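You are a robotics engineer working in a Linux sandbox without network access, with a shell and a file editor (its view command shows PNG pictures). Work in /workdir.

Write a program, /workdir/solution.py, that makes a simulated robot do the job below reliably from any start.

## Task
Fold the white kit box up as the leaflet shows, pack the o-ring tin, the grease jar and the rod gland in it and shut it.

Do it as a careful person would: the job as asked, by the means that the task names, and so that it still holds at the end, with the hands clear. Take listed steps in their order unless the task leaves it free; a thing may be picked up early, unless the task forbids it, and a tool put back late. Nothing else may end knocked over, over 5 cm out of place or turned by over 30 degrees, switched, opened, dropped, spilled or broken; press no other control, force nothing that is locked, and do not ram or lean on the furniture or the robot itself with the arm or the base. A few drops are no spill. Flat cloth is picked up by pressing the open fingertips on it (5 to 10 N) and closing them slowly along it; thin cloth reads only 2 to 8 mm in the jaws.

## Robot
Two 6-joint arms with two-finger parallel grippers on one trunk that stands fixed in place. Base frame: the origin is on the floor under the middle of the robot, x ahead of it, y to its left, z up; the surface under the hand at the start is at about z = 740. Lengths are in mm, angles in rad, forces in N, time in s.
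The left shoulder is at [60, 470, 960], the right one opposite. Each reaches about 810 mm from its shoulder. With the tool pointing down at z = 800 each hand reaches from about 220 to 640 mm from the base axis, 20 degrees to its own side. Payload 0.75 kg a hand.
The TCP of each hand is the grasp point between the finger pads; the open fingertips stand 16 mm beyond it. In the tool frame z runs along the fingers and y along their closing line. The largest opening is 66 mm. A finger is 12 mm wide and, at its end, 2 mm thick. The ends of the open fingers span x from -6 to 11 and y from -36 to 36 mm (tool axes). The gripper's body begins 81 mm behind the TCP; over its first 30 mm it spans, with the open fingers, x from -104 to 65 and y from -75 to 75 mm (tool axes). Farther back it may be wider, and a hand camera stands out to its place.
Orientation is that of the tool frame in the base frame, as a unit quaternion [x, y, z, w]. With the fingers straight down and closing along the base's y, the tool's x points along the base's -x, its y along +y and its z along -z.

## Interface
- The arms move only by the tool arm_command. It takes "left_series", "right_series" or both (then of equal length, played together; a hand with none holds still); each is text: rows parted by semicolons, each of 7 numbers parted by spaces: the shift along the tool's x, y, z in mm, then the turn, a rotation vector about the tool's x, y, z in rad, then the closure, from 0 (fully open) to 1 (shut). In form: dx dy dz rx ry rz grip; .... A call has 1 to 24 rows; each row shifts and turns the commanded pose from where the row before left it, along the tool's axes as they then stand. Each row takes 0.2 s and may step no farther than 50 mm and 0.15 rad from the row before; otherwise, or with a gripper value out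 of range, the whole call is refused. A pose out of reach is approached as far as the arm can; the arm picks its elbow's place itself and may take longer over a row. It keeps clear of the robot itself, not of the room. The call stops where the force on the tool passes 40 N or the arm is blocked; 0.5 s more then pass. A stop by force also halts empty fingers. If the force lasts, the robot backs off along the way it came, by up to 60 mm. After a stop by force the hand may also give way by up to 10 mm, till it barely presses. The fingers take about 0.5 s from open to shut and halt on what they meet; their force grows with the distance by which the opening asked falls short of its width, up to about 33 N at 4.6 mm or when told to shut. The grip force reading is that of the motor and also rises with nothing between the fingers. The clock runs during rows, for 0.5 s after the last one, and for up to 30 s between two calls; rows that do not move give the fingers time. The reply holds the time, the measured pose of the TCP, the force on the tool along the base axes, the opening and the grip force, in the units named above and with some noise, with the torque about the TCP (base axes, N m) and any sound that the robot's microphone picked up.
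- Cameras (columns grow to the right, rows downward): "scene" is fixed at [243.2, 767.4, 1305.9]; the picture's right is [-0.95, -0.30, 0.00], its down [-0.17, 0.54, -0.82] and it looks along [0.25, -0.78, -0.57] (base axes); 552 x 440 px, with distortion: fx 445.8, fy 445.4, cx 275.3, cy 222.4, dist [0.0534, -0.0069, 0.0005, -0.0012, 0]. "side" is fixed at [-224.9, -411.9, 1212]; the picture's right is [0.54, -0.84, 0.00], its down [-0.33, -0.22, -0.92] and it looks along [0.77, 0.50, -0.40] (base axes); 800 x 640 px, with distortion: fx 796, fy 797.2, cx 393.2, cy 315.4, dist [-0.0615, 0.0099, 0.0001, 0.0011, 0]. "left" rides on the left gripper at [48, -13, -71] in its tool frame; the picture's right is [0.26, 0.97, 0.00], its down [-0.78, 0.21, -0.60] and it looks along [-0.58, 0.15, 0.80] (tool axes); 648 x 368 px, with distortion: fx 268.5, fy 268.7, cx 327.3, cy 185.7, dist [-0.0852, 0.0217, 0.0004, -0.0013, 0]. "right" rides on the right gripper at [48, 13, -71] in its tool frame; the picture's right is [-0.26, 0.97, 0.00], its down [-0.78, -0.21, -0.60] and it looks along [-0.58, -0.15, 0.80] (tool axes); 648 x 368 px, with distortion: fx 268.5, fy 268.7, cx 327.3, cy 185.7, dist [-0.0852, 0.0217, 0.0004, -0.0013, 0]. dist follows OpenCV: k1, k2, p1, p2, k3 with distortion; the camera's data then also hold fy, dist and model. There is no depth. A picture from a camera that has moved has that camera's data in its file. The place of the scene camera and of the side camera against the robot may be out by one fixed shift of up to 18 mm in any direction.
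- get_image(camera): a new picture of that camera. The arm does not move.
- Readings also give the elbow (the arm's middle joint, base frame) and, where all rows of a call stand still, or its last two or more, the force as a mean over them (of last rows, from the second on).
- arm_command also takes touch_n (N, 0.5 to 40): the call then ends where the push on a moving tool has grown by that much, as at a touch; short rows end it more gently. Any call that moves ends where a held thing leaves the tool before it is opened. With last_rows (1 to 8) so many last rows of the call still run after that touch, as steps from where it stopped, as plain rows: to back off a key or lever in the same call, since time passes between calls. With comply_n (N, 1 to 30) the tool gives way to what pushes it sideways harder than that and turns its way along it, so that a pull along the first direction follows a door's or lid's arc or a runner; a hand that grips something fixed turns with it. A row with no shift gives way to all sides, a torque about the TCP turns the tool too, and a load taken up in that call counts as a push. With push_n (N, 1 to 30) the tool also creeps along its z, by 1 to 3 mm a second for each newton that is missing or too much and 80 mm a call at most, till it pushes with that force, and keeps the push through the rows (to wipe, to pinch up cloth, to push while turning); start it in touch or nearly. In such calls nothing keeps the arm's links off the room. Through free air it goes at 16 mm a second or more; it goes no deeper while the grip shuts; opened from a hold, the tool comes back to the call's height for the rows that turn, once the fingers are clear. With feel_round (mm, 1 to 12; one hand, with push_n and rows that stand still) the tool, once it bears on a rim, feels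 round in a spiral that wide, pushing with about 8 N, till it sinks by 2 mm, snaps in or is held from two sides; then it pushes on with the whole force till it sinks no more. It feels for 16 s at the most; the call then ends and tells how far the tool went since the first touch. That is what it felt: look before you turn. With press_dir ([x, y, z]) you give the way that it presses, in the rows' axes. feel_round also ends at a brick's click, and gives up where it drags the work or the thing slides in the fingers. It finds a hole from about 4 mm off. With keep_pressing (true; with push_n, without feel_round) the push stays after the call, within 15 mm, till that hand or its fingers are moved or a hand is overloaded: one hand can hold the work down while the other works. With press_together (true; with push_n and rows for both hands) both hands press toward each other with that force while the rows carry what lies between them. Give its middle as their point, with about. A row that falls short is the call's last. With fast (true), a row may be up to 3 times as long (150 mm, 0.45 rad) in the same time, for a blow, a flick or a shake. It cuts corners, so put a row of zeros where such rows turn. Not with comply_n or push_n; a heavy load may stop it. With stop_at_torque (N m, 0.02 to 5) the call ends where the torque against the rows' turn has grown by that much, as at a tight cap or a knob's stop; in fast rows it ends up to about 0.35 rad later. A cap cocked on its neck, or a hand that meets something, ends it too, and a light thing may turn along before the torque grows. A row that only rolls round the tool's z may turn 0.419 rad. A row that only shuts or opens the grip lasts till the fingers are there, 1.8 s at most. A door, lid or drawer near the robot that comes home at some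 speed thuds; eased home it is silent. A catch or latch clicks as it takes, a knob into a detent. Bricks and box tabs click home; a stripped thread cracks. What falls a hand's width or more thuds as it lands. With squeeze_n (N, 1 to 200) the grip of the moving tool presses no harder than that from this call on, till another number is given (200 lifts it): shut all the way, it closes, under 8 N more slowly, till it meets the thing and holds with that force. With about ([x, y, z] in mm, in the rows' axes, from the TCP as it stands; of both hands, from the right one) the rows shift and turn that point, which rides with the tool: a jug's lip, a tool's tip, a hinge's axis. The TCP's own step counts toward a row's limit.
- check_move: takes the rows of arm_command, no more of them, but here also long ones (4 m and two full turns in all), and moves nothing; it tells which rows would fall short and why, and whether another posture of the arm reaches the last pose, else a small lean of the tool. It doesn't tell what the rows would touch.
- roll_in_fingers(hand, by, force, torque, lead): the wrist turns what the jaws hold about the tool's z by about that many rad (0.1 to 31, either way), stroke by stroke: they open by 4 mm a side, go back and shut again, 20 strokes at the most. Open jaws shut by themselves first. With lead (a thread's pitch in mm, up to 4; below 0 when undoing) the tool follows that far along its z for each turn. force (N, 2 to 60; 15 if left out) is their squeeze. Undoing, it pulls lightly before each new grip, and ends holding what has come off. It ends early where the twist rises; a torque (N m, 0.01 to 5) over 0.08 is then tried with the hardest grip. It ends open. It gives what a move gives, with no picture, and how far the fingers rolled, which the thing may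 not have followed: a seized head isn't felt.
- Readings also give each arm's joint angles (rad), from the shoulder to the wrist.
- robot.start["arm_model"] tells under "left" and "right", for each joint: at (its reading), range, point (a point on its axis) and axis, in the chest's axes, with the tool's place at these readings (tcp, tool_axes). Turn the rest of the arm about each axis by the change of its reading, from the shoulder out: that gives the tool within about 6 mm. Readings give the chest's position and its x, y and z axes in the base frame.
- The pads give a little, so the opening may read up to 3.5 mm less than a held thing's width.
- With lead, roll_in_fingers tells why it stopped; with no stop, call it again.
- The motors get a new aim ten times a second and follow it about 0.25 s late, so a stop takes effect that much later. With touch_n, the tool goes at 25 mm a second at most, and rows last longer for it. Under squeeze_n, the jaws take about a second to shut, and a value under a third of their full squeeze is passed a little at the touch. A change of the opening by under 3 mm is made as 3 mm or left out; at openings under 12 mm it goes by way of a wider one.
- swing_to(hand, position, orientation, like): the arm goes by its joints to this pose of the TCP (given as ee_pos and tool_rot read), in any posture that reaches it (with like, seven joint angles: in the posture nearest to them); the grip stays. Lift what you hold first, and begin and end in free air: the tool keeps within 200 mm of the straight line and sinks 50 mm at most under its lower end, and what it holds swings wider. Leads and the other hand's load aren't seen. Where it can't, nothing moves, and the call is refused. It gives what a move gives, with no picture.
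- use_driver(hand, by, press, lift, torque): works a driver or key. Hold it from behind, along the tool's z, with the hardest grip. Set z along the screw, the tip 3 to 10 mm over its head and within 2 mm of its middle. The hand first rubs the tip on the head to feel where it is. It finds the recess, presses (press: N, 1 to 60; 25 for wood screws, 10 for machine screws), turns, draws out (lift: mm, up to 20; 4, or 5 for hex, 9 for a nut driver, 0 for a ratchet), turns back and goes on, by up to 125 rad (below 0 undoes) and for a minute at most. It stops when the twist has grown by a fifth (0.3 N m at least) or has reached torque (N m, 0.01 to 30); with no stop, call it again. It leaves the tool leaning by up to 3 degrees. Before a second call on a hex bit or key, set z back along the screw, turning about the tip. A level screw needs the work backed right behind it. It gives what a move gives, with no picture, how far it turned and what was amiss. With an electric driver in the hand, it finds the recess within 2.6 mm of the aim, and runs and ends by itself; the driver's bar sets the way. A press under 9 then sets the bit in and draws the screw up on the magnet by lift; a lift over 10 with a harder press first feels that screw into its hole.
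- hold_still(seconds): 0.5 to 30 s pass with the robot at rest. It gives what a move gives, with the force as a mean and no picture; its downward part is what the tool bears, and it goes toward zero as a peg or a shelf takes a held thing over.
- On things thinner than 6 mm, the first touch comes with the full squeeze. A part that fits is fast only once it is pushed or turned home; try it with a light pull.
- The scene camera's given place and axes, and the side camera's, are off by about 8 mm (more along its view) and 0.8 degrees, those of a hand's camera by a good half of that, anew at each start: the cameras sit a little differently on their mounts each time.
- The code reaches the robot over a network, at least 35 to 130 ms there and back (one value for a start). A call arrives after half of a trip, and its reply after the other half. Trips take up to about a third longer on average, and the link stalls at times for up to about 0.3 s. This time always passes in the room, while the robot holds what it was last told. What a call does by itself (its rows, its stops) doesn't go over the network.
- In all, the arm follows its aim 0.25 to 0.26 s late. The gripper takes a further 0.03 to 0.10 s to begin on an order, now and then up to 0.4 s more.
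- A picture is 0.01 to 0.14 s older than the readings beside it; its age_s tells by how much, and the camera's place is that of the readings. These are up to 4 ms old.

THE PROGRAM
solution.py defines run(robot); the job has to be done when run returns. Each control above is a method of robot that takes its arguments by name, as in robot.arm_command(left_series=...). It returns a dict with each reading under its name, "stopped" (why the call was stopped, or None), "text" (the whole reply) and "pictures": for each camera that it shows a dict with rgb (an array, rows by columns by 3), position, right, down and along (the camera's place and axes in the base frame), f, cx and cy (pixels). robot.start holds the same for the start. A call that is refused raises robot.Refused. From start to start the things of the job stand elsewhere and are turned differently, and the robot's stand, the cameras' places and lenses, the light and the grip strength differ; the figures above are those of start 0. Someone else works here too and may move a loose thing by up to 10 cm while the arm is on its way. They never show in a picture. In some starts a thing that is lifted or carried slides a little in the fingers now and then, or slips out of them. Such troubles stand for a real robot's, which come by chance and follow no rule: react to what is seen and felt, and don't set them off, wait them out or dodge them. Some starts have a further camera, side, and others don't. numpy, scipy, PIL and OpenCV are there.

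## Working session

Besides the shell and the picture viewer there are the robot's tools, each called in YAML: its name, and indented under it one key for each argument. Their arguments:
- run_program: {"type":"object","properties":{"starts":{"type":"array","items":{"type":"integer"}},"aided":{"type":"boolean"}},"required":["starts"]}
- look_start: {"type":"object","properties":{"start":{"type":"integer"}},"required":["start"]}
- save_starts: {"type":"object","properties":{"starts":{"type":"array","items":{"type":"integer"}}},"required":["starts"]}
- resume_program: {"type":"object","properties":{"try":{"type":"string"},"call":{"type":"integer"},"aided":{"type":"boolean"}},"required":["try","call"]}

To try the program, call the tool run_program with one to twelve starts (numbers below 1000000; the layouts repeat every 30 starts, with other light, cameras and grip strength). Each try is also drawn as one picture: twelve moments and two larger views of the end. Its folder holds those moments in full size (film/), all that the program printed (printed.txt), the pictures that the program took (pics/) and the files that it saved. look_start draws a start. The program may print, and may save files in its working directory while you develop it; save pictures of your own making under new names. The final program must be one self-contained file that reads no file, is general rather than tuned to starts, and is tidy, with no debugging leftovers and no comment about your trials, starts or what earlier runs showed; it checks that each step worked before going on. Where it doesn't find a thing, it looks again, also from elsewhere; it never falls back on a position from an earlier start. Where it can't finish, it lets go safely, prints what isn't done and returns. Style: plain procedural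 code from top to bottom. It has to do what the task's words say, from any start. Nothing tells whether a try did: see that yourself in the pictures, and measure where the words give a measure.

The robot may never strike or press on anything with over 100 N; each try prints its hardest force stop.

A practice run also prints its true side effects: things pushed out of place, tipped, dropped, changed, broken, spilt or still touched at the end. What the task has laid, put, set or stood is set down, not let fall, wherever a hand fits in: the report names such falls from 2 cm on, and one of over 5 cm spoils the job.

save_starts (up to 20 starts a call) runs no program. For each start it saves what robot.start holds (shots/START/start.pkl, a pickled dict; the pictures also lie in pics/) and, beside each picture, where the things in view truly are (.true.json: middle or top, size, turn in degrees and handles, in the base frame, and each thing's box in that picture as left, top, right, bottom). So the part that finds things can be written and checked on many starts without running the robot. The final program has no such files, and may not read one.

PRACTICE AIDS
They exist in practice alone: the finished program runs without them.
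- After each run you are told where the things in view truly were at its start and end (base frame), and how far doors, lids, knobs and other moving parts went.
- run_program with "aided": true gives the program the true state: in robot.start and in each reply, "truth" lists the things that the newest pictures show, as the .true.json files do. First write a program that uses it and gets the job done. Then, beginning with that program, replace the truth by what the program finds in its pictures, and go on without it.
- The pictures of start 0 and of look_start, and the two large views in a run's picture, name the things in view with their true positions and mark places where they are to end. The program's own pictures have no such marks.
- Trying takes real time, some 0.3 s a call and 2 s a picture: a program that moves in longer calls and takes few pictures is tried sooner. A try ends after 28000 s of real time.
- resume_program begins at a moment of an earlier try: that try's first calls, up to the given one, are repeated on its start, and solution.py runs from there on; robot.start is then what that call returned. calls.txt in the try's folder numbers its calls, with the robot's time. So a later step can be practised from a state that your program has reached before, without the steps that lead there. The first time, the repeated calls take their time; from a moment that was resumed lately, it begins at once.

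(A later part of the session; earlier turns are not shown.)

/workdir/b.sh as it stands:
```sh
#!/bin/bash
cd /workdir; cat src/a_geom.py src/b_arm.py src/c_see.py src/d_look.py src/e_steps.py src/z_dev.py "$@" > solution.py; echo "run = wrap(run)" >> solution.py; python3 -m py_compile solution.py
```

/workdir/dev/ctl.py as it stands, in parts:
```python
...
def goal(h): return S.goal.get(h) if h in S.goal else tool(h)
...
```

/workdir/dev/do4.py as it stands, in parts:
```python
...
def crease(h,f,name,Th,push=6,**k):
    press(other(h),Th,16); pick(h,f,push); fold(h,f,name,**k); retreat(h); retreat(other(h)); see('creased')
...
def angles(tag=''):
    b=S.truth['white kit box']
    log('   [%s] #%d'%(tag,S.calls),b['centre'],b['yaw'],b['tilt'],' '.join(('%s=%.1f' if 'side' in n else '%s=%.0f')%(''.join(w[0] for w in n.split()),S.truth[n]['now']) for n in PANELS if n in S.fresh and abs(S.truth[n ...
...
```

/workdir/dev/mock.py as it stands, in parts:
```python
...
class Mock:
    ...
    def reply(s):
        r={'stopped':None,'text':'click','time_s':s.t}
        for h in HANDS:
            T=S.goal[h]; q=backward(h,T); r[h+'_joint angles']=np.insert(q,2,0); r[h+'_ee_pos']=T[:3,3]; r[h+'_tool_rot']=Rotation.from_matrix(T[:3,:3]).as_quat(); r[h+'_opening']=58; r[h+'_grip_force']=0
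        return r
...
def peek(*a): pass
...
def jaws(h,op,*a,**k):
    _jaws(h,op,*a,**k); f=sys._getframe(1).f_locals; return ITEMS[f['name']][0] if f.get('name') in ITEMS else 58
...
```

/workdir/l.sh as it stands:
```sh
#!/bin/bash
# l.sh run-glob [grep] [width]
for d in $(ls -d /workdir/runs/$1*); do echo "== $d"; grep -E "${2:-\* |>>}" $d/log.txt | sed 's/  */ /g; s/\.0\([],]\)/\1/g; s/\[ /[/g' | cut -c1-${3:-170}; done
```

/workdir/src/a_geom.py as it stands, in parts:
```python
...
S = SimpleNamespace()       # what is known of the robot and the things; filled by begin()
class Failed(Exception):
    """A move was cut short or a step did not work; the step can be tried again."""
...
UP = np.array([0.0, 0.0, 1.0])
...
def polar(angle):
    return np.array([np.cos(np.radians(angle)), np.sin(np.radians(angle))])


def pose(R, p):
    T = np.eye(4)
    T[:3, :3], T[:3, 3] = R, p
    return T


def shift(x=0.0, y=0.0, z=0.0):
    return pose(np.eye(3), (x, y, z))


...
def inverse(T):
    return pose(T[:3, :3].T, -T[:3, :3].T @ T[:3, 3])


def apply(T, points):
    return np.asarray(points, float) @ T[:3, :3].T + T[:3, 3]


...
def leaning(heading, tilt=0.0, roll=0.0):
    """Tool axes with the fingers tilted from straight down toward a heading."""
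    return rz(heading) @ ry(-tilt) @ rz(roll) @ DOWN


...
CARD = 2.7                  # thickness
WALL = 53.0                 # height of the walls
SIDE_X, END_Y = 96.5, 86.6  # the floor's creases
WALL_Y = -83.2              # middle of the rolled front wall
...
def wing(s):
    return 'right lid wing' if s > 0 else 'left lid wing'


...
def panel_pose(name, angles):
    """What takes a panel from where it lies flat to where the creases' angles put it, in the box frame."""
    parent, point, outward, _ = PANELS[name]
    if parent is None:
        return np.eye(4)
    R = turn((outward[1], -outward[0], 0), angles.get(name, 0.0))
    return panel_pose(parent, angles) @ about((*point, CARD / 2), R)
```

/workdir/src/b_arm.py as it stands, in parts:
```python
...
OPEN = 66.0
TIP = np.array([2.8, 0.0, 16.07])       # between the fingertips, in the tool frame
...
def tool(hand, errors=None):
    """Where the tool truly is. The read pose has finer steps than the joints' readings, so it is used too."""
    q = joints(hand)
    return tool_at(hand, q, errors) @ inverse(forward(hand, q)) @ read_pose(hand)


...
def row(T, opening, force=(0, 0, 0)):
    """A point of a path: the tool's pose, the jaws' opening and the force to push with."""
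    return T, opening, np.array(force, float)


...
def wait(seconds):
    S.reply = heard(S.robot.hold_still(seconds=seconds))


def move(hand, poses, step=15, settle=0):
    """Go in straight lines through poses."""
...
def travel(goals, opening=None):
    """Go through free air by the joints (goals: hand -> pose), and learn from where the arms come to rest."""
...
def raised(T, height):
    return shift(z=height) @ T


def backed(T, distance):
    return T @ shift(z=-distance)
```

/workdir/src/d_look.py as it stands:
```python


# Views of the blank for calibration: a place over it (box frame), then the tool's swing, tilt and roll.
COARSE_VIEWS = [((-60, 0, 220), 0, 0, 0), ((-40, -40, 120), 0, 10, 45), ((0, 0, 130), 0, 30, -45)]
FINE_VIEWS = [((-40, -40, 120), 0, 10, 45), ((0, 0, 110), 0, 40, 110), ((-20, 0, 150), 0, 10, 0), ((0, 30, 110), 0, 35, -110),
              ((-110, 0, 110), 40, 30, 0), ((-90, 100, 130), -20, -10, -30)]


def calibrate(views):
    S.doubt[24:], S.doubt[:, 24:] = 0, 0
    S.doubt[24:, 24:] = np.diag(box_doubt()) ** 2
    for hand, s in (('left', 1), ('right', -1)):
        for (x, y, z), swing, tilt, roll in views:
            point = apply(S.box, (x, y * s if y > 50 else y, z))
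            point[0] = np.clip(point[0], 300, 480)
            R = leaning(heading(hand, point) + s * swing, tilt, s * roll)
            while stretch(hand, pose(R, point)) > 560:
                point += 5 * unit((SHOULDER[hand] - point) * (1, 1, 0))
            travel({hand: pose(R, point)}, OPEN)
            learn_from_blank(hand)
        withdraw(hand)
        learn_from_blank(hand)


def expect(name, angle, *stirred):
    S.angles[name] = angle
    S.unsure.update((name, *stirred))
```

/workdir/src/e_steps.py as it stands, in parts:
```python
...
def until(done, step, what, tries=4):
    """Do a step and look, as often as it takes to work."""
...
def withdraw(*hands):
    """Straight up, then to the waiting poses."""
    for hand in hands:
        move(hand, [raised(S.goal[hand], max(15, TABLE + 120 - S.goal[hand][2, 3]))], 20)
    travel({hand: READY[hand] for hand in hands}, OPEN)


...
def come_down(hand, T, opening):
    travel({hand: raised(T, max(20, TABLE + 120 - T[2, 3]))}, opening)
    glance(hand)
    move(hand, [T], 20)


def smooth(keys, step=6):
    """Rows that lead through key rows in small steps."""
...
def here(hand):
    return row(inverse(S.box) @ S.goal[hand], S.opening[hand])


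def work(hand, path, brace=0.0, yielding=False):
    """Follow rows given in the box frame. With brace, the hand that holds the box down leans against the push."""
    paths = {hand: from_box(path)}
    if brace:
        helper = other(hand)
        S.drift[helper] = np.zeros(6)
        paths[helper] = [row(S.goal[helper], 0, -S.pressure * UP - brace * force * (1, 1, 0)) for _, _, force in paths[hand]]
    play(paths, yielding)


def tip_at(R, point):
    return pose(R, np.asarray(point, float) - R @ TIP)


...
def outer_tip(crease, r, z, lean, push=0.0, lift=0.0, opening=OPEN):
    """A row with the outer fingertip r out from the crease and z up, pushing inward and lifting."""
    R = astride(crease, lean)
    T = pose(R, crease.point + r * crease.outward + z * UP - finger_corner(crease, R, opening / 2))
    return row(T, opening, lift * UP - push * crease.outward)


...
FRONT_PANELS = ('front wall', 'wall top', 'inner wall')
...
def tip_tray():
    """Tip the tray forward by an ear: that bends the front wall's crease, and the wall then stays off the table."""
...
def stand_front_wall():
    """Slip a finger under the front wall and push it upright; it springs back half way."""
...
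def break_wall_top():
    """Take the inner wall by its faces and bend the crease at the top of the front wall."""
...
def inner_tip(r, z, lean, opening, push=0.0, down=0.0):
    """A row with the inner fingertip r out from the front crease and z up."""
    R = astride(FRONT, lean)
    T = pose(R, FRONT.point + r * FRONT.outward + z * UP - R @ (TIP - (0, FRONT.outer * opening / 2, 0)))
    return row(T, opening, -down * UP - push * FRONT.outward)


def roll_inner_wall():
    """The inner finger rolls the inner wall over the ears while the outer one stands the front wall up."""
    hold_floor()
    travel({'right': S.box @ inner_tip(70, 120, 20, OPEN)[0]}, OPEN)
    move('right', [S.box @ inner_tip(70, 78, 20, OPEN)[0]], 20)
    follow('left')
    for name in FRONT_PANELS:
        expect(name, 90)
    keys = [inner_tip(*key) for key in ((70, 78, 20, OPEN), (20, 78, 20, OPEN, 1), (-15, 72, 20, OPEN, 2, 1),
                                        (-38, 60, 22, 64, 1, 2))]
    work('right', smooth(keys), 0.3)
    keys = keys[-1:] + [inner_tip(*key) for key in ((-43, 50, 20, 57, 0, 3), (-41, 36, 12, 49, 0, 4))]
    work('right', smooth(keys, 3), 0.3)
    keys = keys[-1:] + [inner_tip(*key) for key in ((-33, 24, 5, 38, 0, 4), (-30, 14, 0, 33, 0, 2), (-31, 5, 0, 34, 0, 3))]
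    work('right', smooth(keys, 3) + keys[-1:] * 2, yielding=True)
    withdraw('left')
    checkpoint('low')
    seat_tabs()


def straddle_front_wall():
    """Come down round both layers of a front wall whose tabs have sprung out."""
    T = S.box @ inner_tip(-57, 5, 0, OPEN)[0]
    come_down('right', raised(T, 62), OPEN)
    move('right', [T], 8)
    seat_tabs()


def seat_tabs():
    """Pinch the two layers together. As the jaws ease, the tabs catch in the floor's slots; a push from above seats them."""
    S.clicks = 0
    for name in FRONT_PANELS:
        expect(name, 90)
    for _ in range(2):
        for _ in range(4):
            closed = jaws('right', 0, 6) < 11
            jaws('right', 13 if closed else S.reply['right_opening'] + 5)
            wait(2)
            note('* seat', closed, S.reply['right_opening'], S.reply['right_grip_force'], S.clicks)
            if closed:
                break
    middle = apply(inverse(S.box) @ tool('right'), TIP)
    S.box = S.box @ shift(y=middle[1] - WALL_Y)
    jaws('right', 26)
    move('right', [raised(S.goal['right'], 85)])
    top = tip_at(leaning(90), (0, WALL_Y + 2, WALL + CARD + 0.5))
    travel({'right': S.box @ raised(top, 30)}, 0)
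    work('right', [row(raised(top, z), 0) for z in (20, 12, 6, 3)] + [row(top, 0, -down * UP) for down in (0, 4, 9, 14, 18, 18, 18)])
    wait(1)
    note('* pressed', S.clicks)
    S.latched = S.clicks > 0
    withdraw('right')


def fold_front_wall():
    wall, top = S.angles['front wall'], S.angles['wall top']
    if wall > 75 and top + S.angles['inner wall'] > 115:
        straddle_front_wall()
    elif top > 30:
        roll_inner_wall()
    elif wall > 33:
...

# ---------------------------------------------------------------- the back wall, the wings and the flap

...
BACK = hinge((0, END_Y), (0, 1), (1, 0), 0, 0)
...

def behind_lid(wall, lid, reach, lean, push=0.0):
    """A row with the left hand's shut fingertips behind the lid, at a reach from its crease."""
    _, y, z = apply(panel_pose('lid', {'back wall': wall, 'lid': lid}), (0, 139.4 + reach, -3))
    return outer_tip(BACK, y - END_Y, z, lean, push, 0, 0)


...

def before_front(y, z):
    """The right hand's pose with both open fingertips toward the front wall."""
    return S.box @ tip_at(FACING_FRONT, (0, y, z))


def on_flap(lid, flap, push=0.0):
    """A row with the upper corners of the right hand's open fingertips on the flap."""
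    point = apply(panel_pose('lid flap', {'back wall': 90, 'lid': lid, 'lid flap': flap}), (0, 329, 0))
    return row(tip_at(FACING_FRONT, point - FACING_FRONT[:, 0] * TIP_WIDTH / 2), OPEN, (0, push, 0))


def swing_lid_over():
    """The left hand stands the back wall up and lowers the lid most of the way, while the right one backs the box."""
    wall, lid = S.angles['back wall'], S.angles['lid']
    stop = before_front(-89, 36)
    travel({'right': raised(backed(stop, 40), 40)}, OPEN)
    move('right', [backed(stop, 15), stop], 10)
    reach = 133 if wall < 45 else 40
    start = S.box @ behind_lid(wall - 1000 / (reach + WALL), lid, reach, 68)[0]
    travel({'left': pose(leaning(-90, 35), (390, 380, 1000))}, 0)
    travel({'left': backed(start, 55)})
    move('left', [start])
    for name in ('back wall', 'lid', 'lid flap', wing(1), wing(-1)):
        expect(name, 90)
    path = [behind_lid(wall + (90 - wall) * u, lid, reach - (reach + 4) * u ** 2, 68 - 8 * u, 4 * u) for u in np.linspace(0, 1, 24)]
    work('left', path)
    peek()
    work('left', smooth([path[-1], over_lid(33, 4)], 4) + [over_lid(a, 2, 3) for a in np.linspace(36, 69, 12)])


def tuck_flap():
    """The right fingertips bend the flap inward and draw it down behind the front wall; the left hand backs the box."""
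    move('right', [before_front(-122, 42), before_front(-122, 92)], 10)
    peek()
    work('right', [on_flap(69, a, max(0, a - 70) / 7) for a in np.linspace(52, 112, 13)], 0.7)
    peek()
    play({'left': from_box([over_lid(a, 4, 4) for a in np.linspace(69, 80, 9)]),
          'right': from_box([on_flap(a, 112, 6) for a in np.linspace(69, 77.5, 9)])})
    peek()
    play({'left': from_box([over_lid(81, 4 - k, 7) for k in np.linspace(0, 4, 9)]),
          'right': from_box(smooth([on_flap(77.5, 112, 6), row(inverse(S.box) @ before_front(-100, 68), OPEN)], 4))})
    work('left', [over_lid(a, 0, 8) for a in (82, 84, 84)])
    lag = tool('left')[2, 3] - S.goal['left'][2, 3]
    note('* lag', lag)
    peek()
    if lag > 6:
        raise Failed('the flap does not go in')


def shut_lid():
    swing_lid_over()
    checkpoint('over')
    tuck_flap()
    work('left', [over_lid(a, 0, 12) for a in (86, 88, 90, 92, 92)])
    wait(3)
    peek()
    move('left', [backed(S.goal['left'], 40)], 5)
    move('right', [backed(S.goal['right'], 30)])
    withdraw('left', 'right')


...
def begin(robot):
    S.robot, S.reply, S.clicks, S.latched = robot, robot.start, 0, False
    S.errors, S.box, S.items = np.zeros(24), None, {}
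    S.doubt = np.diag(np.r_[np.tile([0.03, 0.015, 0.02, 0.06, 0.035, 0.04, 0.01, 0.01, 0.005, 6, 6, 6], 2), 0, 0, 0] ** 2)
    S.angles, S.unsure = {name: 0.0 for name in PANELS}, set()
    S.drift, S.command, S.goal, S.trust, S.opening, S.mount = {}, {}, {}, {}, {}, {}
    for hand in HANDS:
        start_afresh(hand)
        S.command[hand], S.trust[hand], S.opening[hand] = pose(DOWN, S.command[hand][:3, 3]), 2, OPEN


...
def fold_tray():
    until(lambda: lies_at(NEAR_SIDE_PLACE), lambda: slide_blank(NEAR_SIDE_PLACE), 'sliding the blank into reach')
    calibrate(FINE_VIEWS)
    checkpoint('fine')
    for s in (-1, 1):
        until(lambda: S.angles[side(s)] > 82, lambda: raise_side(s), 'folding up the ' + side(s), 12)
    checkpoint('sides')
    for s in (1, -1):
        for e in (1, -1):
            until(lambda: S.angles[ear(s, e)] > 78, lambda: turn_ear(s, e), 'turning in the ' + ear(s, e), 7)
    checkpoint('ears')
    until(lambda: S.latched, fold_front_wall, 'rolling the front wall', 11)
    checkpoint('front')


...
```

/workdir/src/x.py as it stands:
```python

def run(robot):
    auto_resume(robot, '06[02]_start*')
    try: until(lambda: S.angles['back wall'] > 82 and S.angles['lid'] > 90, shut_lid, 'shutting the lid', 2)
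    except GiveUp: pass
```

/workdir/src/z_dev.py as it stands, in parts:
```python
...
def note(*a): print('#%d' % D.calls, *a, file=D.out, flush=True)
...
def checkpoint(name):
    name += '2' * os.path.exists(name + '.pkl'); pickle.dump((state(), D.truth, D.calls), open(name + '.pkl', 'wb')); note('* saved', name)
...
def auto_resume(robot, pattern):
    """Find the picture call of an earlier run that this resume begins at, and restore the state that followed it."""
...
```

View /workdir/v/m.png

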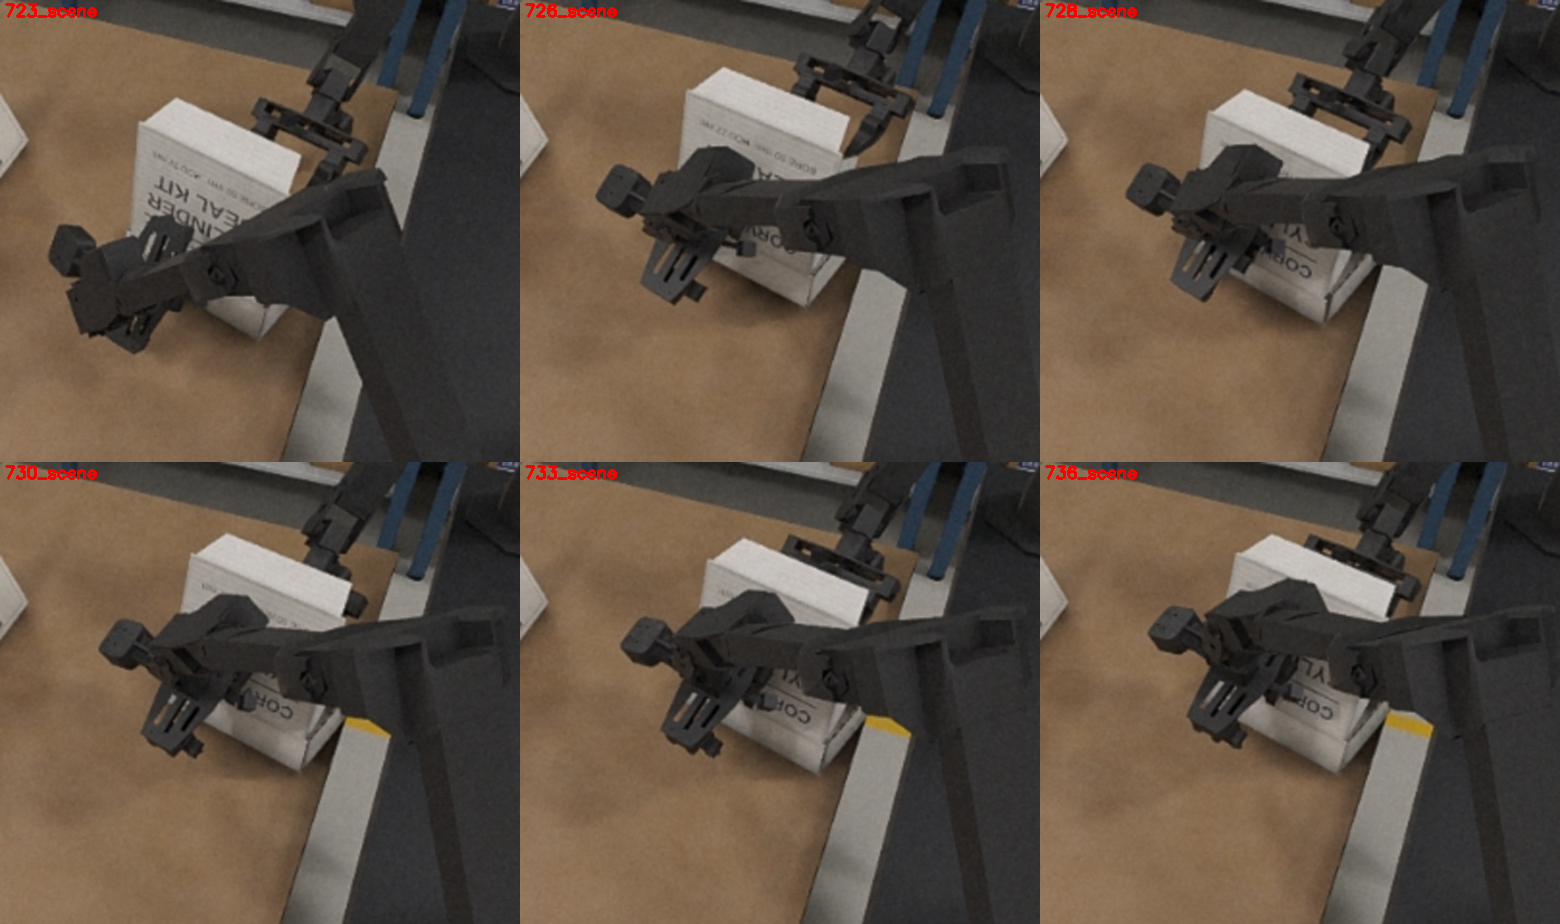

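```bash
cd /workdir && python3 - <<'EOF'
s=open('src/e_steps.py').read()
a=s.index('def behind_lid('); b=s.index('def before_front(')
s=s[:a]+'''def lean_over(lid):
    return min(68, 90 - lid + 17 * polar(lid)[1])


def behind_lid(wall, lid, reach, lean, push=0.0):
    """A row with the left hand's upper fingertip behind the lid, at a reach from its crease."""
    _, y, z = apply(panel_pose('lid', {'back wall': wall, 'lid': lid}), (0, 139.4 + reach, -1))
    across, rise = OPEN * polar(lean)
    return outer_tip(BACK, y - END_Y + across, z - rise, lean, push)


def over_lid(lid, push=0.0, down=0.0):
    """A row with the left hand astride the lid's crease: one fingertip behind the back wall, one on the lid."""
    return outer_tip(BACK, CARD / 2, 36, lean_over(lid), push, -down)


'''+s[b:]
a=s.index('    reach = 133 if'); b=s.index('def tuck_flap')
s=s[:a]+'''    reach = 135 if lid < 20 else 42
    start = S.box @ behind_lid(wall - 900 / (reach + WALL), lid, reach, 68)[0]
    travel({'left': pose(leaning(-90, 35), (390, 380, 1000))}, OPEN)
    travel({'left': backed(start, 55)})
    move('left', [start])
    for name in ('back wall', 'lid', 'lid flap', wing(1), wing(-1)):
        expect(name, 90)
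    work('left', [behind_lid(wall + (90 - wall) * u, lid, reach + (52 - reach) * u ** 2, 68 + (lean_over(lid) - 68) * u, 3 * u)
                  for u in np.linspace(0, 1, 22)])
    peek()
    work('left', smooth([here('left')] + [over_lid(a, 2, 3) for a in np.linspace(max(30, min(lid + 5, 69)), 69, 10)], 4))


'''+s[b:]
open('src/e_steps.py','w').write(s)
EOF
python3 dev/mock.py 0 2>&1 | grep shut; ./b.sh src/y_truth.py src/x.py
cat > ll.sh <<'EOF'
#!/bin/bash
/workdir/l.sh "$1" "${2:-.}" ${3:-170} | sed 's/ o(.*//; s/ [rl]s=\(89\|90\)//g; s/ [rl][fb]e=\(89\|90\)//g; s/shut_lid\///; s/ op \(65.9\|65.7\)//'
EOF
chmod +x ll.sh
```

```text
The box is folded, packed and shut.
```

resume_program:
  try: "060_start3"
  call: 653
  aided: true

```text
start 3: the program ran to its end; ended at 1298 s after 60 calls; force stops 0; side effects: none; picture: runs/065_start3/film.png
truly, at the start (base frame, mm): white kit box middle [405.0, 93.0, 741.0], turned 8.0 degrees; o-ring tin middle [538.0, -180.0, 751.0], turned -177.0 degrees; white kit box inside top [405.0, 94.0, 743.0], turned 8.0 degrees; grease jar middle [359.0, -160.0, 752.0], turned 95.0 degrees; rod gland middle [637.0, -136.0, 751.0], turned 161.0 degrees; white kit box inner wall middle [431.0, -78.0, 741.0], turned to -0.0 degrees (shut 90.0, open 0.0); white kit box left side middle [284.0, 74.0, 741.0], turned to 0.0 degrees (shut 90.0, open 0.0); white kit box wall top middle [426.0, -49.0, 741.0], turned to -0.0 degrees (shut 90.0, open 0.0); white kit box left front ear middle [300.0, -37.0, 741.0], turned to -0.0 degrees (shut 90.0, open 0.0); white kit box front wall middle [422.0, -19.0, 741.0], turned to -0.0 degrees (shut 90.0, open 0.0); white kit box left back ear middle [267.0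, 186.0, 741.0], turned to 0.0 degrees (shut 90.0, open 0.0); white kit box back wall middle [389.0, 205.0, 741.0], turned to -0.0 degrees (shut 90.0, open 0.0); white kit box right front ear middle [544.0, -1.0, 741.0], turned to -0.0 degrees (shut 90.0, open 0.0); white kit box left lid wing middle [261.0, 298.0, 741.0], turned to 0.0 degrees (shut 90.0, open 0.0); white kit box right side middle [527.0, 111.0, 741.0], turned to 0.0 degrees (shut 90.0, open 0.0); white kit box lid middle [373.0, 311.0, 741.0], turned to 0.0 degrees (shut 90.0, open 0.0)
truly, at the end (base frame, mm): white kit box middle [341.0, -127.0, 741.0], turned -9.0 degrees; o-ring tin middle [295.0, -108.0, 754.0], turned 55.0 degrees; white kit box inside top [341.0, -125.0, 743.0], turned -9.0 degrees; grease jar middle [353.0, -94.0, 755.0], turned 38.0 degrees; rod gland middle [395.0, -127.0, 754.0], turned 165.0 degrees; white kit box lid flap middle [351.0, -65.0, 945.0], turned to 68.3 degrees (shut 90.0, open 0.0); white kit box wall top middle [328.0, -209.0, 795.0], turned to 87.0 degrees (shut 90.0, open 0.0); white kit box left lid wing middle [263.0, -31.0, 861.0], turned to 89.0 degrees (shut 90.0, open 0.0); white kit box inner wall middle [328.0, -205.0, 769.0], turned to 92.2 degrees (shut 90.0, open 0.0); white kit box front wall middle [327.0, -212.0, 768.0], turned to 89.5 degrees (shut 90.0, open 0.0); white kit box lid middle [358.0, -26.0, 862.0], turned to 51.7 degrees (shut 90.0, open 0.0); white kit box left side middle [246.0, -111.0, 768.0], turned to 90.1 degrees (shut 90.0, open 0.0); white kit box right lid wing middle [446.0, -61.0, 861.0], turned to 87.7 degrees (shut 90.0, open 0.0); white kit box right side middle [436.0, -142.0, 768.0], turned to 89.9 degrees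 (shut 90.0, open 0.0); white kit box left back ear middle [288.0, -33.0, 768.0], turned to 89.1 degrees (shut 90.0, open 0.0); white kit box back wall middle [358.0, -24.0, 762.0], turned to 50.8 degrees (shut 90.0, open 0.0)
truly, parts that move: white kit box inner wall turns from 90 (shut) to 0 (open) degrees: -0 at the start, -0 to 92.2 on the way, 92.2 at the end; white kit box left side turns from 90 (shut) to 0 (open) degrees: 0 at the start, 0 to 90.2 on the way, 90.1 at the end; white kit box wall top turns from 90 (shut) to 0 (open) degrees: -0 at the start, -0 to 87.2 on the way, 87 at the end; white kit box left front ear turns from 90 (shut) to 0 (open) degrees: -0 at the start, -0 to -0 on the way, -0 at the end; white kit box front wall turns from 90 (shut) to 0 (open) degrees: -0 at the start, -0 to 90.5 on the way, 89.5 at the end; white kit box left back ear turns from 90 (shut) to 0 (open) degrees: 0 at the start, 0 to 92.6 on the way, 89.1 at the end; white kit box back wall turns from 90 (shut) to 0 (open) degrees: -0 at the start, -0 to 90.6 on the way, 50.8 at the end; white kit box right front ear turns from 90 (shut) to 0 (open) degrees: -0 at the start, -0 to -0 on the way, -0 at the end
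```

```bash
cd /workdir && ./ll.sh 065 | grep -v travel
```

```text
== /workdir/runs/065_start3
#0 * from 060_start3 653 0.6235127386774375
#656 swing_lid_over/move r t=1193 at [2.1 -104.1 45.1] err [2.1 -1.6 -0. ] F [-5.3, -7.2, 7.9] d 329
#659 swing_lid_over/move l t=1200 at [-2. 283.6 60.9] err [0.1 0.7 2.4] F [5.6, 0.2, 3.3] d 431
#660 swing_lid_over l t=1205 at [-2.5 114.1 80.9] err [-0.4 -2.9 -0.7] F [-12, 8.7, 6.9] d 427
#661 * truth peek [364, -7, 741] -15.0 0 fw=90 wt=87 iw=92 bw=90 l=4 rlw=88 llw=89
#662 swing_lid_over l t=1209 at [-0.7 73.9 66.8] err [1.4 2.7 -1.9] F [-1.6, 6.1, -4.9] d 457
#662 * saved over
#663 tuck_flap/move r t=1212 at [1.7 -136.2 99.6] err [1.7 -0.7 -1.6] F [0.9, -0.4, -9] d 300
#664 * truth peek [363, -10, 741] -15.0 0 fw=90 wt=87 iw=92 bw=90 l=69 lf=69 rlw=88 llw=89
#665 tuck_flap r t=1215 at [-1. -75.6 97.6] err [-1. 6.5 8. ] F [-7.3, -9.8, 4.3] d 344
#665 tuck_flap l t=1215 at [-1.6 76.9 67. ] err [0.5 5.8 -1.6] F [-4.1, 10.9, 14.2] op 0.0 d 457
#666 * truth peek [357, -30, 741] -15.0 0 fw=90 wt=87 iw=92 bw=90 l=45 lf=71 rlw=88 llw=89
#667 tuck_flap l t=1218 at [-1.3 65.3 66.2] err [0.8 -0.4 1. ] F [-11.4, 15.5, 8.4] op 65.6 d 474
#667 tuck_flap r t=1218 at [-0.3 -79.6 72.3] err [-0.3 5.1 5.4] F [-0.3, -0.4, 5.7] d 342
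#668 * truth peek [348, -68, 741] -11.0 0 fw=90 wt=87 iw=92 bw=82 l=42 lf=88 llw=89
#669 tuck_flap l t=1221 at [-3.3 67.7 56.8] err [-1.2 2.5 -8.1] F [-2.3, 3.2, 6.1] d 475
#669 tuck_flap r t=1221 at [-0.4 -115.3 76.1] err [-0.4 -1.8 -1. ] F [5.9, 5.5, -10.5] d 317
#670 tuck_flap l t=1222 at [-3.9 67.7 56.2] err [-1.8 3.9 -7.5] F [-8.1, 10.3, 9.9] d 481
#670 * lag -7.453573806028999
#671 * truth peek [348, -69, 741] -11.0 0 fw=90 wt=87 iw=92 bw=87 l=39 lf=71 llw=89
#672 shut_lid l t=1224 at [-3.2 63.6 61.4] err [-1.1 3.4 1.4] F [-14.7, 18.3, 20.4] d 497
#674 * truth peek [348, -70, 741] -11.0 0 fw=90 wt=87 iw=92 bw=90 l=40 lf=71 rlw=88 llw=89
#675 move l t=1230 at [-2.2 72. 97.4] err [-0.1 1.4 -1.3] F [7.9, -9, -5.8] d 495
#676 move r t=1231 at [0.5 -134.5 97.9] err [0.5 0.6 -0.1] F [7.8, 9, -9.1] d 300
#677 withdraw/move l t=1232 at [-0.3 72.1 120.2] err [1.8 1.5 0.2] F [-2.9, 2.8, -8.1] d 499
#678 withdraw/move r t=1233 at [1.7 -134.1 119.8] err [1.7 1. -0.2] F [0, -2.1, -8.5] d 302
#683 * truth look [347, -81, 741] -11.0 0 fw=90 wt=87 iw=92 l=39 lf=71 rlw=88 llw=89
#686 swing_lid_over/move r t=1251 at [1. -101.8 46.3] err [1. 0.7 1.2] F [-7.4, -6.6, 7.6] d 283
#689 swing_lid_over/move l t=1259 at [0.2 106. 67.1] err [2.3 2.3 0.7] F [-10.1, 9.3, 7.7] d 439
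#690 swing_lid_over l t=1264 at [3.9 89.5 73.3] err [6. 4.2 -1.2] F [2.2, 7.7, -8.8] d 448
#691 * truth peek [347, -79, 741] -11.0 0 fw=90 wt=87 iw=92 bw=90 l=45 lf=71 rlw=88 llw=89
#692 swing_lid_over l t=1267 at [-0.2 74. 64. ] err [1.9 2.8 -4.7] F [-10.3, 17.2, 6.3] d 484
#692 * saved over2
#693 tuck_flap/move r t=1270 at [0.5 -135.4 101. ] err [0.5 0.1 -0.2] F [-0.1, -1.3, -9.6] d 261
#694 * truth peek [345, -82, 741] -11.0 0 fw=90 wt=87 iw=92 bw=90 l=74 lf=71 rlw=88 llw=89
#695 tuck_flap r t=1273 at [1.2 -74.8 97. ] err [1.2 7.2 7.4] F [-8.2, -7.7, 5.1] d 295
#695 tuck_flap l t=1273 at [-10.5 74.1 54.7] err [-8.4 2.9 -14. ] F [4.3, -2.8, 4.1] op 0.0 d 484
#696 * truth peek [342, -106, 741] -10.0 0 fw=90 wt=87 iw=92 bw=90 l=78 lf=57 rlw=88 llw=89
#697 tuck_flap l t=1275 at [-7. 63. 59.8] err [-4.9 -2.7 -5.4] F [-12.9, 15.9, 2.7] d 507
#697 tuck_flap r t=1275 at [2. -76.6 78. ] err [2. 8.2 11.1] F [0.6, 1.5, 8.3] d 294
#698 * truth peek [340, -125, 741] -9.0 0 fw=90 wt=87 iw=92 bw=90 l=85 lf=44 rlw=88 llw=89
#699 tuck_flap l t=1278 at [-6.8 63.5 57.9] err [-4.7 -1.7 -6.9] F [0.8, -3.5, 7.3] d 510
#699 tuck_flap r t=1278 at [-0.3 -111.6 79.8] err [-0.3 1.9 2.7] F [7.8, 6.8, -7.9] d 274
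#700 tuck_flap l t=1279 at [-6.7 64. 59.6] err [-4.6 0.2 -4. ] F [-13.8, 17.3, 11.4] d 517
#700 * lag -4.015317090910457
#701 * truth peek [340, -125, 741] -9.0 0 fw=90 wt=87 iw=92 bw=90 l=86 lf=41 rlw=88 llw=89
#702 shut_lid l t=1281 at [-4.6 60.9 64.6] err [-2.5 0.6 4.6] F [-16.9, 24, 22.1] op 65.6 d 537
#704 * truth peek [342, -128, 741] -9.0 0 fw=90 wt=87 iw=92 bw=91 l=86 lf=41 rbe=93 rlw=88 lbe=93 llw=89
#705 move l t=1287 at [-1.9 69.9 98.3] err [0.2 -0.6 -0.4] F [13, -19.1, -4] d 534
#706 move r t=1288 at [0.1 -134.6 98.8] err [0.1 0.5 0.8] F [9.7, 6.1, -8.8] d 261
#707 withdraw/move l t=1290 at [-1.8 70. 122.9] err [0.3 -0.6 2.9] F [3.1, -4.5, -6.1] d 537
#708 withdraw/move r t=1290 at [1. -134.5 119.7] err [1. 0.6 -0.3] F [-1.3, -1, -9.2] d 263
#713 * truth look [341, -127, 741] -9.0 0 fw=90 wt=87 iw=92 bw=51 l=52 lf=68 rlw=88 llw=89
#713 * end sim 1298 real 86 Sun Dec 27 10:48:48 2026
```

```bash
cd /workdir && python3 - <<'EOF'
s=open('src/e_steps.py').read()
s=s.replace("paths[helper] = [row(S.goal[helper], 0, -S.pressure * UP - brace * force * (1, 1, 0)) for _, _, force in paths[hand]]",
"""paths[helper] = [row(S.goal[helper], S.opening[helper], -S.pressure * UP - brace * force * (1, 1, 0))
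                         for _, _, force in paths[hand]]""")
s=s.replace("""69)), 69, 10)], 4))
""","""69)), 69, 10)], 4))
    S.pressure = 3
""")
open('src/e_steps.py','w').write(s)
EOF
./b.sh src/y_truth.py src/x.py
```

```text
(no output)
```

resume_program:
  try: "060_start3"
  call: 653
  aided: true

```text
start 3: the program ran to its end; ended at 1241 s after 30 calls; force stops 0; side effects: none; picture: runs/066_start3/film.png
truly, at the start (base frame, mm): white kit box middle [405.0, 93.0, 741.0], turned 8.0 degrees; o-ring tin middle [538.0, -180.0, 751.0], turned -177.0 degrees; white kit box inside top [405.0, 94.0, 743.0], turned 8.0 degrees; grease jar middle [359.0, -160.0, 752.0], turned 95.0 degrees; rod gland middle [637.0, -136.0, 751.0], turned 161.0 degrees; white kit box inner wall middle [431.0, -78.0, 741.0], turned to -0.0 degrees (shut 90.0, open 0.0); white kit box left side middle [284.0, 74.0, 741.0], turned to 0.0 degrees (shut 90.0, open 0.0); white kit box wall top middle [426.0, -49.0, 741.0], turned to -0.0 degrees (shut 90.0, open 0.0); white kit box left front ear middle [300.0, -37.0, 741.0], turned to -0.0 degrees (shut 90.0, open 0.0); white kit box front wall middle [422.0, -19.0, 741.0], turned to -0.0 degrees (shut 90.0, open 0.0); white kit box left back ear middle [267.0, 186.0, 741.0], turned to 0.0 degrees (shut 90.0, open 0.0); white kit box back wall middle [389.0, 205.0, 741.0], turned to -0.0 degrees (shut 90.0, open 0.0); white kit box right front ear middle [544.0, -1.0, 741.0], turned to -0.0 degrees (shut 90.0, open 0.0); white kit box left lid wing middle [261.0, 298.0, 741.0], turned to 0.0 degrees (shut 90.0, open 0.0); white kit box right side middle [527.0, 111.0, 741.0], turned to 0.0 degrees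 (shut 90.0, open 0.0); white kit box lid middle [373.0, 311.0, 741.0], turned to 0.0 degrees (shut 90.0, open 0.0)
truly, at the end (base frame, mm): white kit box middle [363.0, -11.0, 741.0], turned -15.0 degrees; o-ring tin middle [314.0, -10.0, 754.0], turned 49.0 degrees; white kit box inside top [364.0, -9.0, 743.0], turned -15.0 degrees; grease jar middle [372.0, -1.0, 755.0], turned 33.0 degrees; rod gland middle [411.0, -35.0, 754.0], turned 158.0 degrees; white kit box wall top middle [341.0, -92.0, 795.0], turned to 87.1 degrees (shut 90.0, open 0.0); white kit box front wall middle [340.0, -95.0, 768.0], turned to 89.5 degrees (shut 90.0, open 0.0); white kit box lid flap middle [344.0, -84.0, 773.0], turned to 87.6 degrees (shut 90.0, open 0.0); white kit box inner wall middle [342.0, -88.0, 769.0], turned to 92.1 degrees (shut 90.0, open 0.0); white kit box lid middle [365.0, -4.0, 795.0], turned to 92.0 degrees (shut 90.0, open 0.0); white kit box left lid wing middle [275.0, 16.0, 774.0], turned to 89.4 degrees (shut 90.0, open 0.0); white kit box left side middle [270.0, 14.0, 768.0], turned to 90.1 degrees (shut 90.0, open 0.0); white kit box right lid wing middle [454.0, -32.0, 774.0], turned to 88.1 degrees (shut 90.0, open 0.0); white kit box right side middle [456.0, -36.0, 768.0], turned to 89.9 degrees (shut 90.0, open 0.0); white kit box left back ear middle [320.0, 87.0, 768.0], turned to 89.5 degrees (shut 90.0, open 0.0); white kit box back wall middle [386.0, 74.0, 768.0], turned to 87.6 degrees (shut 90.0, open 0.0)
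truly, parts that move: white kit box inner wall turns from 90 (shut) to 0 (open) degrees: -0 at the start, -0 to 92.1 on the way, 92.1 at the end; white kit box left side turns from 90 (shut) to 0 (open) degrees: 0 at the start, 0 to 90.2 on the way, 90.1 at the end; white kit box wall top turns from 90 (shut) to 0 (open) degrees: -0 at the start, -0 to 87.1 on the way, 87.1 at the end; white kit box left front ear turns from 90 (shut) to 0 (open) degrees: -0 at the start, -0 to -0 on the way, -0 at the end; white kit box front wall turns from 90 (shut) to 0 (open) degrees: -0 at the start, -0 to 89.5 on the way, 89.5 at the end; white kit box left back ear turns from 90 (shut) to 0 (open) degrees: 0 at the start, 0 to 90.1 on the way, 89.5 at the end; white kit box back wall turns from 90 (shut) to 0 (open) degrees: -0 at the start, -0 to 90.5 on the way, 87.6 at the end; white kit box right front ear turns from 90 (shut) to 0 (open) degrees: -0 at the start, -0 to -0 on the way, -0 at the end
```

```bash
cd /workdir && ./ll.sh 066 | grep -v -E "travel|withdraw" | head -24
```

```text
== /workdir/runs/066_start3
#0 * from 060_start3 653 0.6235127386774375
#656 swing_lid_over/move r t=1193 at [2.2 -104.1 44.9] err [2.2 -1.6 -0.2] F [-5.3, -7.5, 7.9] d 329
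#659 swing_lid_over/move l t=1200 at [-1.6 283.6 60.5] err [0.5 0.7 2. ] F [6.7, 1.3, 3.9] d 431
#660 swing_lid_over l t=1205 at [-2.1 114.5 81.1] err [-0. -2.4 -0.4] F [-12.1, 8.7, 6.9] d 427
#661 * truth peek [364, -7, 741] -15.0 0 fw=90 wt=87 iw=92 bw=90 l=4 rlw=88 llw=89
#662 swing_lid_over l t=1209 at [-0.6 73.9 66.7] err [1.5 2.7 -2. ] F [-0.7, 5.5, -5.8] d 457
#662 * saved over
#663 tuck_flap/move r t=1212 at [0.4 -136.3 98.3] err [0.4 -0.8 -2.9] F [-1, -0.1, -8.7] d 300
#664 * truth peek [363, -10, 741] -15.0 0 fw=90 wt=87 iw=92 bw=90 l=69 lf=69 rlw=88 llw=89
#665 tuck_flap r t=1215 at [1.2 -79.2 93.9] err [1.2 2.8 4.3] F [-9.2, -12.7, 4.8] d 344
#665 tuck_flap l t=1215 at [-0.9 71.1 68.8] err [1.2 -0.1 0.2] F [-3.9, 7.7, 2.7] d 457
#666 * truth peek [363, -10, 741] -15.0 0 fw=90 wt=87 iw=92 bw=90 l=68 lf=122 rlw=88 llw=89
#667 tuck_flap l t=1218 at [0.4 67.2 65.3] err [2.5 1.5 0.1] F [-9.9, 15.7, 8.6] op 65.6 d 474
#667 tuck_flap r t=1218 at [0.2 -82. 68.7] err [0.2 2.8 1.8] F [-0.5, -1.8, 4.7] d 342
#668 * truth peek [363, -10, 741] -15.0 0 fw=90 wt=87 iw=92 bw=90 l=80 lf=128 rlw=88 llw=89
#669 tuck_flap l t=1220 at [-3.1 67.9 55.7] err [-1. 2.7 -9.2] F [-3.5, 3.9, 6] d 475
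#669 tuck_flap r t=1220 at [0.1 -114.9 76.4] err [0.1 -1.3 -0.7] F [7.7, 8.3, -9.3] d 317
#670 tuck_flap l t=1221 at [-3.5 68.1 56.1] err [-1.4 4.2 -7.5] F [-10.4, 12.5, 8.8] d 481
#670 * lag -7.536826910143759
#671 * truth peek [363, -10, 741] -15.0 0 fw=90 wt=87 iw=92 bw=88 l=94 lf=86 rlw=88 llw=89
#672 shut_lid l t=1223 at [-2.6 64.8 60.8] err [-0.5 4.6 0.8] F [-15.5, 19.5, 21.4] d 497
#674 * truth peek [363, -11, 741] -15.0 0 fw=90 wt=87 iw=92 bw=90 l=92 lf=88 rlw=88 llw=89
#675 move l t=1229 at [-1.5 71.9 96.5] err [0.6 1.4 -2.2] F [7.2, -8.4, -5.9] d 495
```

```bash
cd /workdir && for r in 062_start7 062_start1 062_start12 062_start26; do ./ll.sh $r "seat|pressed|>>|truth look.*wt=|print" 150 | grep -v -E "travel|withdraw" | awk '/bw=/{exit} {print}' | sed 's/fold_front_wall\///; s/roll_inner_wall\///; s/straddle_front_wall/SFW/' | tail -n 26; done | cut -c1-140
```

```text
#466 * seat True 13.1 0.0 0
#469 * seat True 13.1 0.0 0
#471 SFW/seat_tabs/move r t=808 at [-1.4 -82.5 105.9] err [-0.8 0.9 -0.4] F [-1.2, -0.1, -8.2] op 25.9 d 545
#473 >> ['stopped in row 11 (right hand): the force on the tool passed its limit at 40 N (the readings are from after the stop); the command
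#473 SFW/seat_tabs r t=815 at [0.9 -78.5 74.7] err [0. 0. 0.] F [7.5, 9.8, 1.9] op 0.0 d 567
#473 * print rolling the front wall: stopped in row 11 (right hand): the force on the tool passed its limit at 40 N (the readings are from a
#480 * truth look [359, 92, 741] 2.0 0 fw=90 wt=70 iw=108 rs=88 lbe=88
#487 * seat True 13.1 0.1 0
#490 * seat True 13.4 0.6 0
#492 SFW/seat_tabs/move r t=845 at [-0.1 -83.8 104.6] err [0.5 0.2 -1.7] F [-0.4, -0.2, -7.4] op 26.2 d 567
#494 >> ['heard: click, click', 'stopped in row 11 (right hand): the force on the tool passed its limit at 40 N (the readings are from after
#494 SFW/seat_tabs r t=851 at [1.3 -78.6 72.5] err [0. 0. 0.] F [9.9, 14.4, 2.6] op 0.0 d 589
#494 * print rolling the front wall: stopped in row 11 (right hand): the force on the tool passed its limit at 40 N (the readings are from a
#501 * truth look [358, 115, 742] 3.0 0 fw=90 wt=90 iw=90 rbe=88 lbe=88
#508 * seat True 13.1 0.0 0
#511 * seat True 12.8 0.0 0
#513 SFW/seat_tabs/move r t=881 at [-0.6 -82.8 104.7] err [0. 0.5 -1.6] F [1.1, -0.9, -8.1] op 25.6 d 586
#513 * print rolling the front wall: a pose is out of reach; trying again
#521 * truth look [358, 139, 741] 3.0 0 wt=88 rbe=88 lbe=87
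#521 * print rolling the front wall: a pose is out of reach; trying again
#524 * truth look [358, 139, 741] 3.0 0 wt=88 rbe=88 lbe=87
#524 * print rolling the front wall: a pose is out of reach; trying again
#527 * truth look [358, 139, 741] 3.0 0 wt=88 rbe=88 lbe=87
#527 * print rolling the front wall: a pose is out of reach; trying again
#530 * truth look [358, 139, 741] 3.0 0 wt=88 rbe=88 lbe=87
#530 * print Not done: rolling the front wall, and the steps after it.
== /workdir/runs/062_start1
#264 >> ['stopped in row 12 (right hand): the force on the tool passed its limit at 40 N (the readings are from after the stop); the command
#264 * print folding up the right side: stopped in row 12 (right hand): the force on the tool passed its limit at 40 N (the readings are fro
#450 * truth look [359, 30, 741] 0.0 0 fw=41 wt=48
#464 * seat True 12.9 0.1 0
#465 >> ['heard: click, click']
#467 * seat True 13.3 0.1 2
#469 seat_tabs/move r t=803 at [-1.9 -85. 104.5] err [-1.3 1.1 -1.8] F [-1.2, -2.8, -9.4] op 26.2 d 505
#471 seat_tabs r t=810 at [1. -78.4 72.6] err [1. 0. 0.3] F [13.3, 19, 31.3] op 0.0 d 530
#472 * pressed 2
#477 * truth look [358, 44, 742] 0.0 0 fw=90 wt=90 iw=90
#489 * truth look [355, 55, 742] -15.0 0 fw=90 wt=90 iw=90
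== /workdir/runs/062_start12
#453 * truth look [359, 36, 741] 2.0 0 fw=37 wt=48 rs=91 ls=86 lbe=91
#467 * seat True 12.9 0.1 0
#470 * seat True 13.3 0.0 0
#472 seat_tabs/move r t=822 at [-1.8 -85.7 103.2] err [-1.2 0.8 -3.1] F [-0.4, -2.3, -9.5] op 26.1 d 510
#474 >> ['heard: click, click']
#474 seat_tabs r t=828 at [-0.6 -79.2 71.2] err [-0.6 -0.8 -1.1] F [13.4, 19.3, 31] op 0.0 d 537
#475 * pressed 2
#480 * truth look [359, 49, 741] 2.0 0 fw=90 wt=91 iw=88 rs=91
#492 * truth look [355, 56, 742] -15.0 0 fw=90 wt=91 iw=88 rs=91 ls=91
== /workdir/runs/062_start26
#279 * print turning in the right back ear: the jaws missed the ear; trying again
#431 * truth look [360, 28, 741] 1.0 0 fw=41 wt=49 rs=80
#445 * seat False 25.5 0.0 0
#448 * seat True 13.3 0.5 0
#451 * seat True 13.3 0.5 0
#453 seat_tabs/move r t=808 at [-0.7 -84.3 104.5] err [-0.1 0.5 -1.8] F [-0.8, -3.3, -9] op 26.3 d 504
#455 >> ['stopped in row 11 (right hand): the force on the tool passed its limit at 40 N (the readings are from after the stop); the command
#455 seat_tabs r t=814 at [0.8 -79.1 74.2] err [0. 0. 0.] F [-2.8, -4.8, -0.1] op 0.0 d 528
#455 * print rolling the front wall: stopped in row 11 (right hand): the force on the tool passed its limit at 40 N (the readings are from a
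#462 * truth look [361, 40, 741] 1.0 0 fw=90 wt=70 iw=109 rs=91
#469 * seat True 13.3 0.0 0
#472 * seat True 13.3 0.0 0
#474 SFW/seat_tabs/move r t=846 at [-0.4 -82.1 107. ] err [0.2 0.3 0.7] F [-1.3, -3.2, -8.2] op 26.3 d 523
#476 >> ['heard: click, click']
#476 SFW/seat_tabs r t=853 at [0.8 -79.9 71.6] err [0.8 -1.5 -0.7] F [0.4, -0.1, 25.6] op 0.0 d 545
#477 * pressed 2
#482 * truth look [360, 56, 741] 1.0 0 fw=90 wt=92 iw=88 rs=91
#494 * truth look [356, 54, 741] -15.0 0 fw=90 wt=91 iw=88 rs=91
```

```bash
cd /workdir && python3 - <<'EOF'
s=open('src/e_steps.py').read()
a=s.index('def straddle_front_wall'); b=s.index('# ---------------------------------------------------------------- the back wall')
s=s[:a]+'''def straddle_front_wall():
    """Come down round both layers of a front wall whose tabs have sprung out."""
    keys = [inner_tip(-57, 5, 0, OPEN), inner_tip(-31, 5, 0, 34)]
    come_down('right', raised(S.box @ keys[0][0], 62), OPEN)
    move('right', [S.box @ keys[0][0]], 8)
    work('right', smooth(keys, 2), yielding=True)
    catch_tabs()


def catch_tabs():
    """Pinch the two layers together. As the jaws ease, the tabs catch in the floor's slots."""
    S.clicks = 0
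    for name in FRONT_PANELS:
        expect(name, 90)
    for _ in range(2):
        for _ in range(4):
            closed = jaws('right', 0, 6) < 11
            jaws('right', 13 if closed else S.reply['right_opening'] + 5)
            wait(2)
            note('* seat', closed, S.reply['right_opening'], S.reply['right_grip_force'], S.clicks)
            if closed:
                break
    middle = apply(inverse(S.box) @ tool('right'), TIP)
    S.box = S.box @ shift(y=middle[1] - WALL_Y)
    jaws('right', 26)
    withdraw('right')


def seat_tabs():
    """Push on top of the front wall, harder and harder, till the tabs click home."""
    top = tip_at(leaning(90), (0, WALL_Y + 2, WALL + CARD + 2))
    come_down('right', S.box @ raised(top, 20), 0)
    work('right', [row(raised(top, z), 0) for z in (12, 6, 3, 0)] + [row(top, 0, -4 * UP)])
    S.drift['right'][2] *= -0.7
    expect('wall top', 88)
    expect('inner wall', 91)
    for down in range(12, 34, 3):
        work('right', [row(top, 0, -down * UP)] * 2)
        note('* pressed', down, S.clicks)
        if S.clicks or np.linalg.norm(S.reply['right_wrist_force']) > 35.5:
            break
    S.presses += 1
    withdraw('right')


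def rolled():
    return S.angles['front wall'] > 80 and S.angles['wall top'] + S.angles['inner wall'] > 168


def latched():
    return rolled() and (S.clicks > 0 or S.presses > 2)


def fold_front_wall():
    wall, top = S.angles['front wall'], S.angles['wall top']
    if rolled():
        seat_tabs()
    elif wall > 75 and top + S.angles['inner wall'] > 115:
        straddle_front_wall()
    elif top > 30:
        roll_inner_wall()
    elif wall > 33:
        break_wall_top()
    elif wall > 9:
        stand_front_wall()
    else:
        tip_tray()


'''+s[b:]
s=s.replace("""    checkpoint('low')
    seat_tabs()""","""    checkpoint('low')
    catch_tabs()""")
s=s.replace("until(lambda: S.latched, fold_front_wall, 'rolling the front wall', 11)","until(latched, fold_front_wall, 'rolling the front wall', 13)")
s=s.replace("S.robot, S.reply, S.clicks, S.latched = robot, robot.start, 0, False","S.robot, S.reply, S.clicks, S.presses = robot, robot.start, 0, 0")
s=s.replace("""on_flap(69, a, max(0, a - 70) / 7) for a in np.linspace(52, 112, 13)], 0.7)""","""on_flap(69, a, max(0, a - 70) / 11) for a in np.linspace(52, 110, 13)], 0.7)""")
s=s.replace("over_lid(a, 4, 4) for a in np.linspace(69, 80, 9)","over_lid(a, 3, 4) for a in np.linspace(69, 80, 9)").replace("on_flap(a, 112, 6) for a in np.linspace(69, 77.5, 9)","on_flap(a, 110, 3.5) for a in np.linspace(69, 77.5, 9)")
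s=s.replace("over_lid(81, 4 - k, 7) for k in np.linspace(0, 4, 9)","over_lid(81, 3 - k, 7) for k in np.linspace(0, 3, 9)").replace("smooth([on_flap(77.5, 112, 6), row","smooth([on_flap(77.5, 110, 3.5), row")
s=s.replace("if lag > 6:\n        raise Failed('the flap","if lag > 2:\n        raise Failed('the flap").replace("[over_lid(a, 0, 12) for a in (86, 88, 90, 92, 92)]","[over_lid(a, 0, 9) for a in (86, 88, 90, 90)]")
open('src/e_steps.py','w').write(s)
EOF
cat > src/x.py <<'EOF'

def run(robot):
    auto_resume(robot, '06[02]_start*'); S.presses = 0; S.clicks = 0
    try: until(latched, fold_front_wall, 'rolling', 2)
    except GiveUp: pass
EOF
./b.sh src/y_truth.py src/x.py
```

```text
(no output)
```

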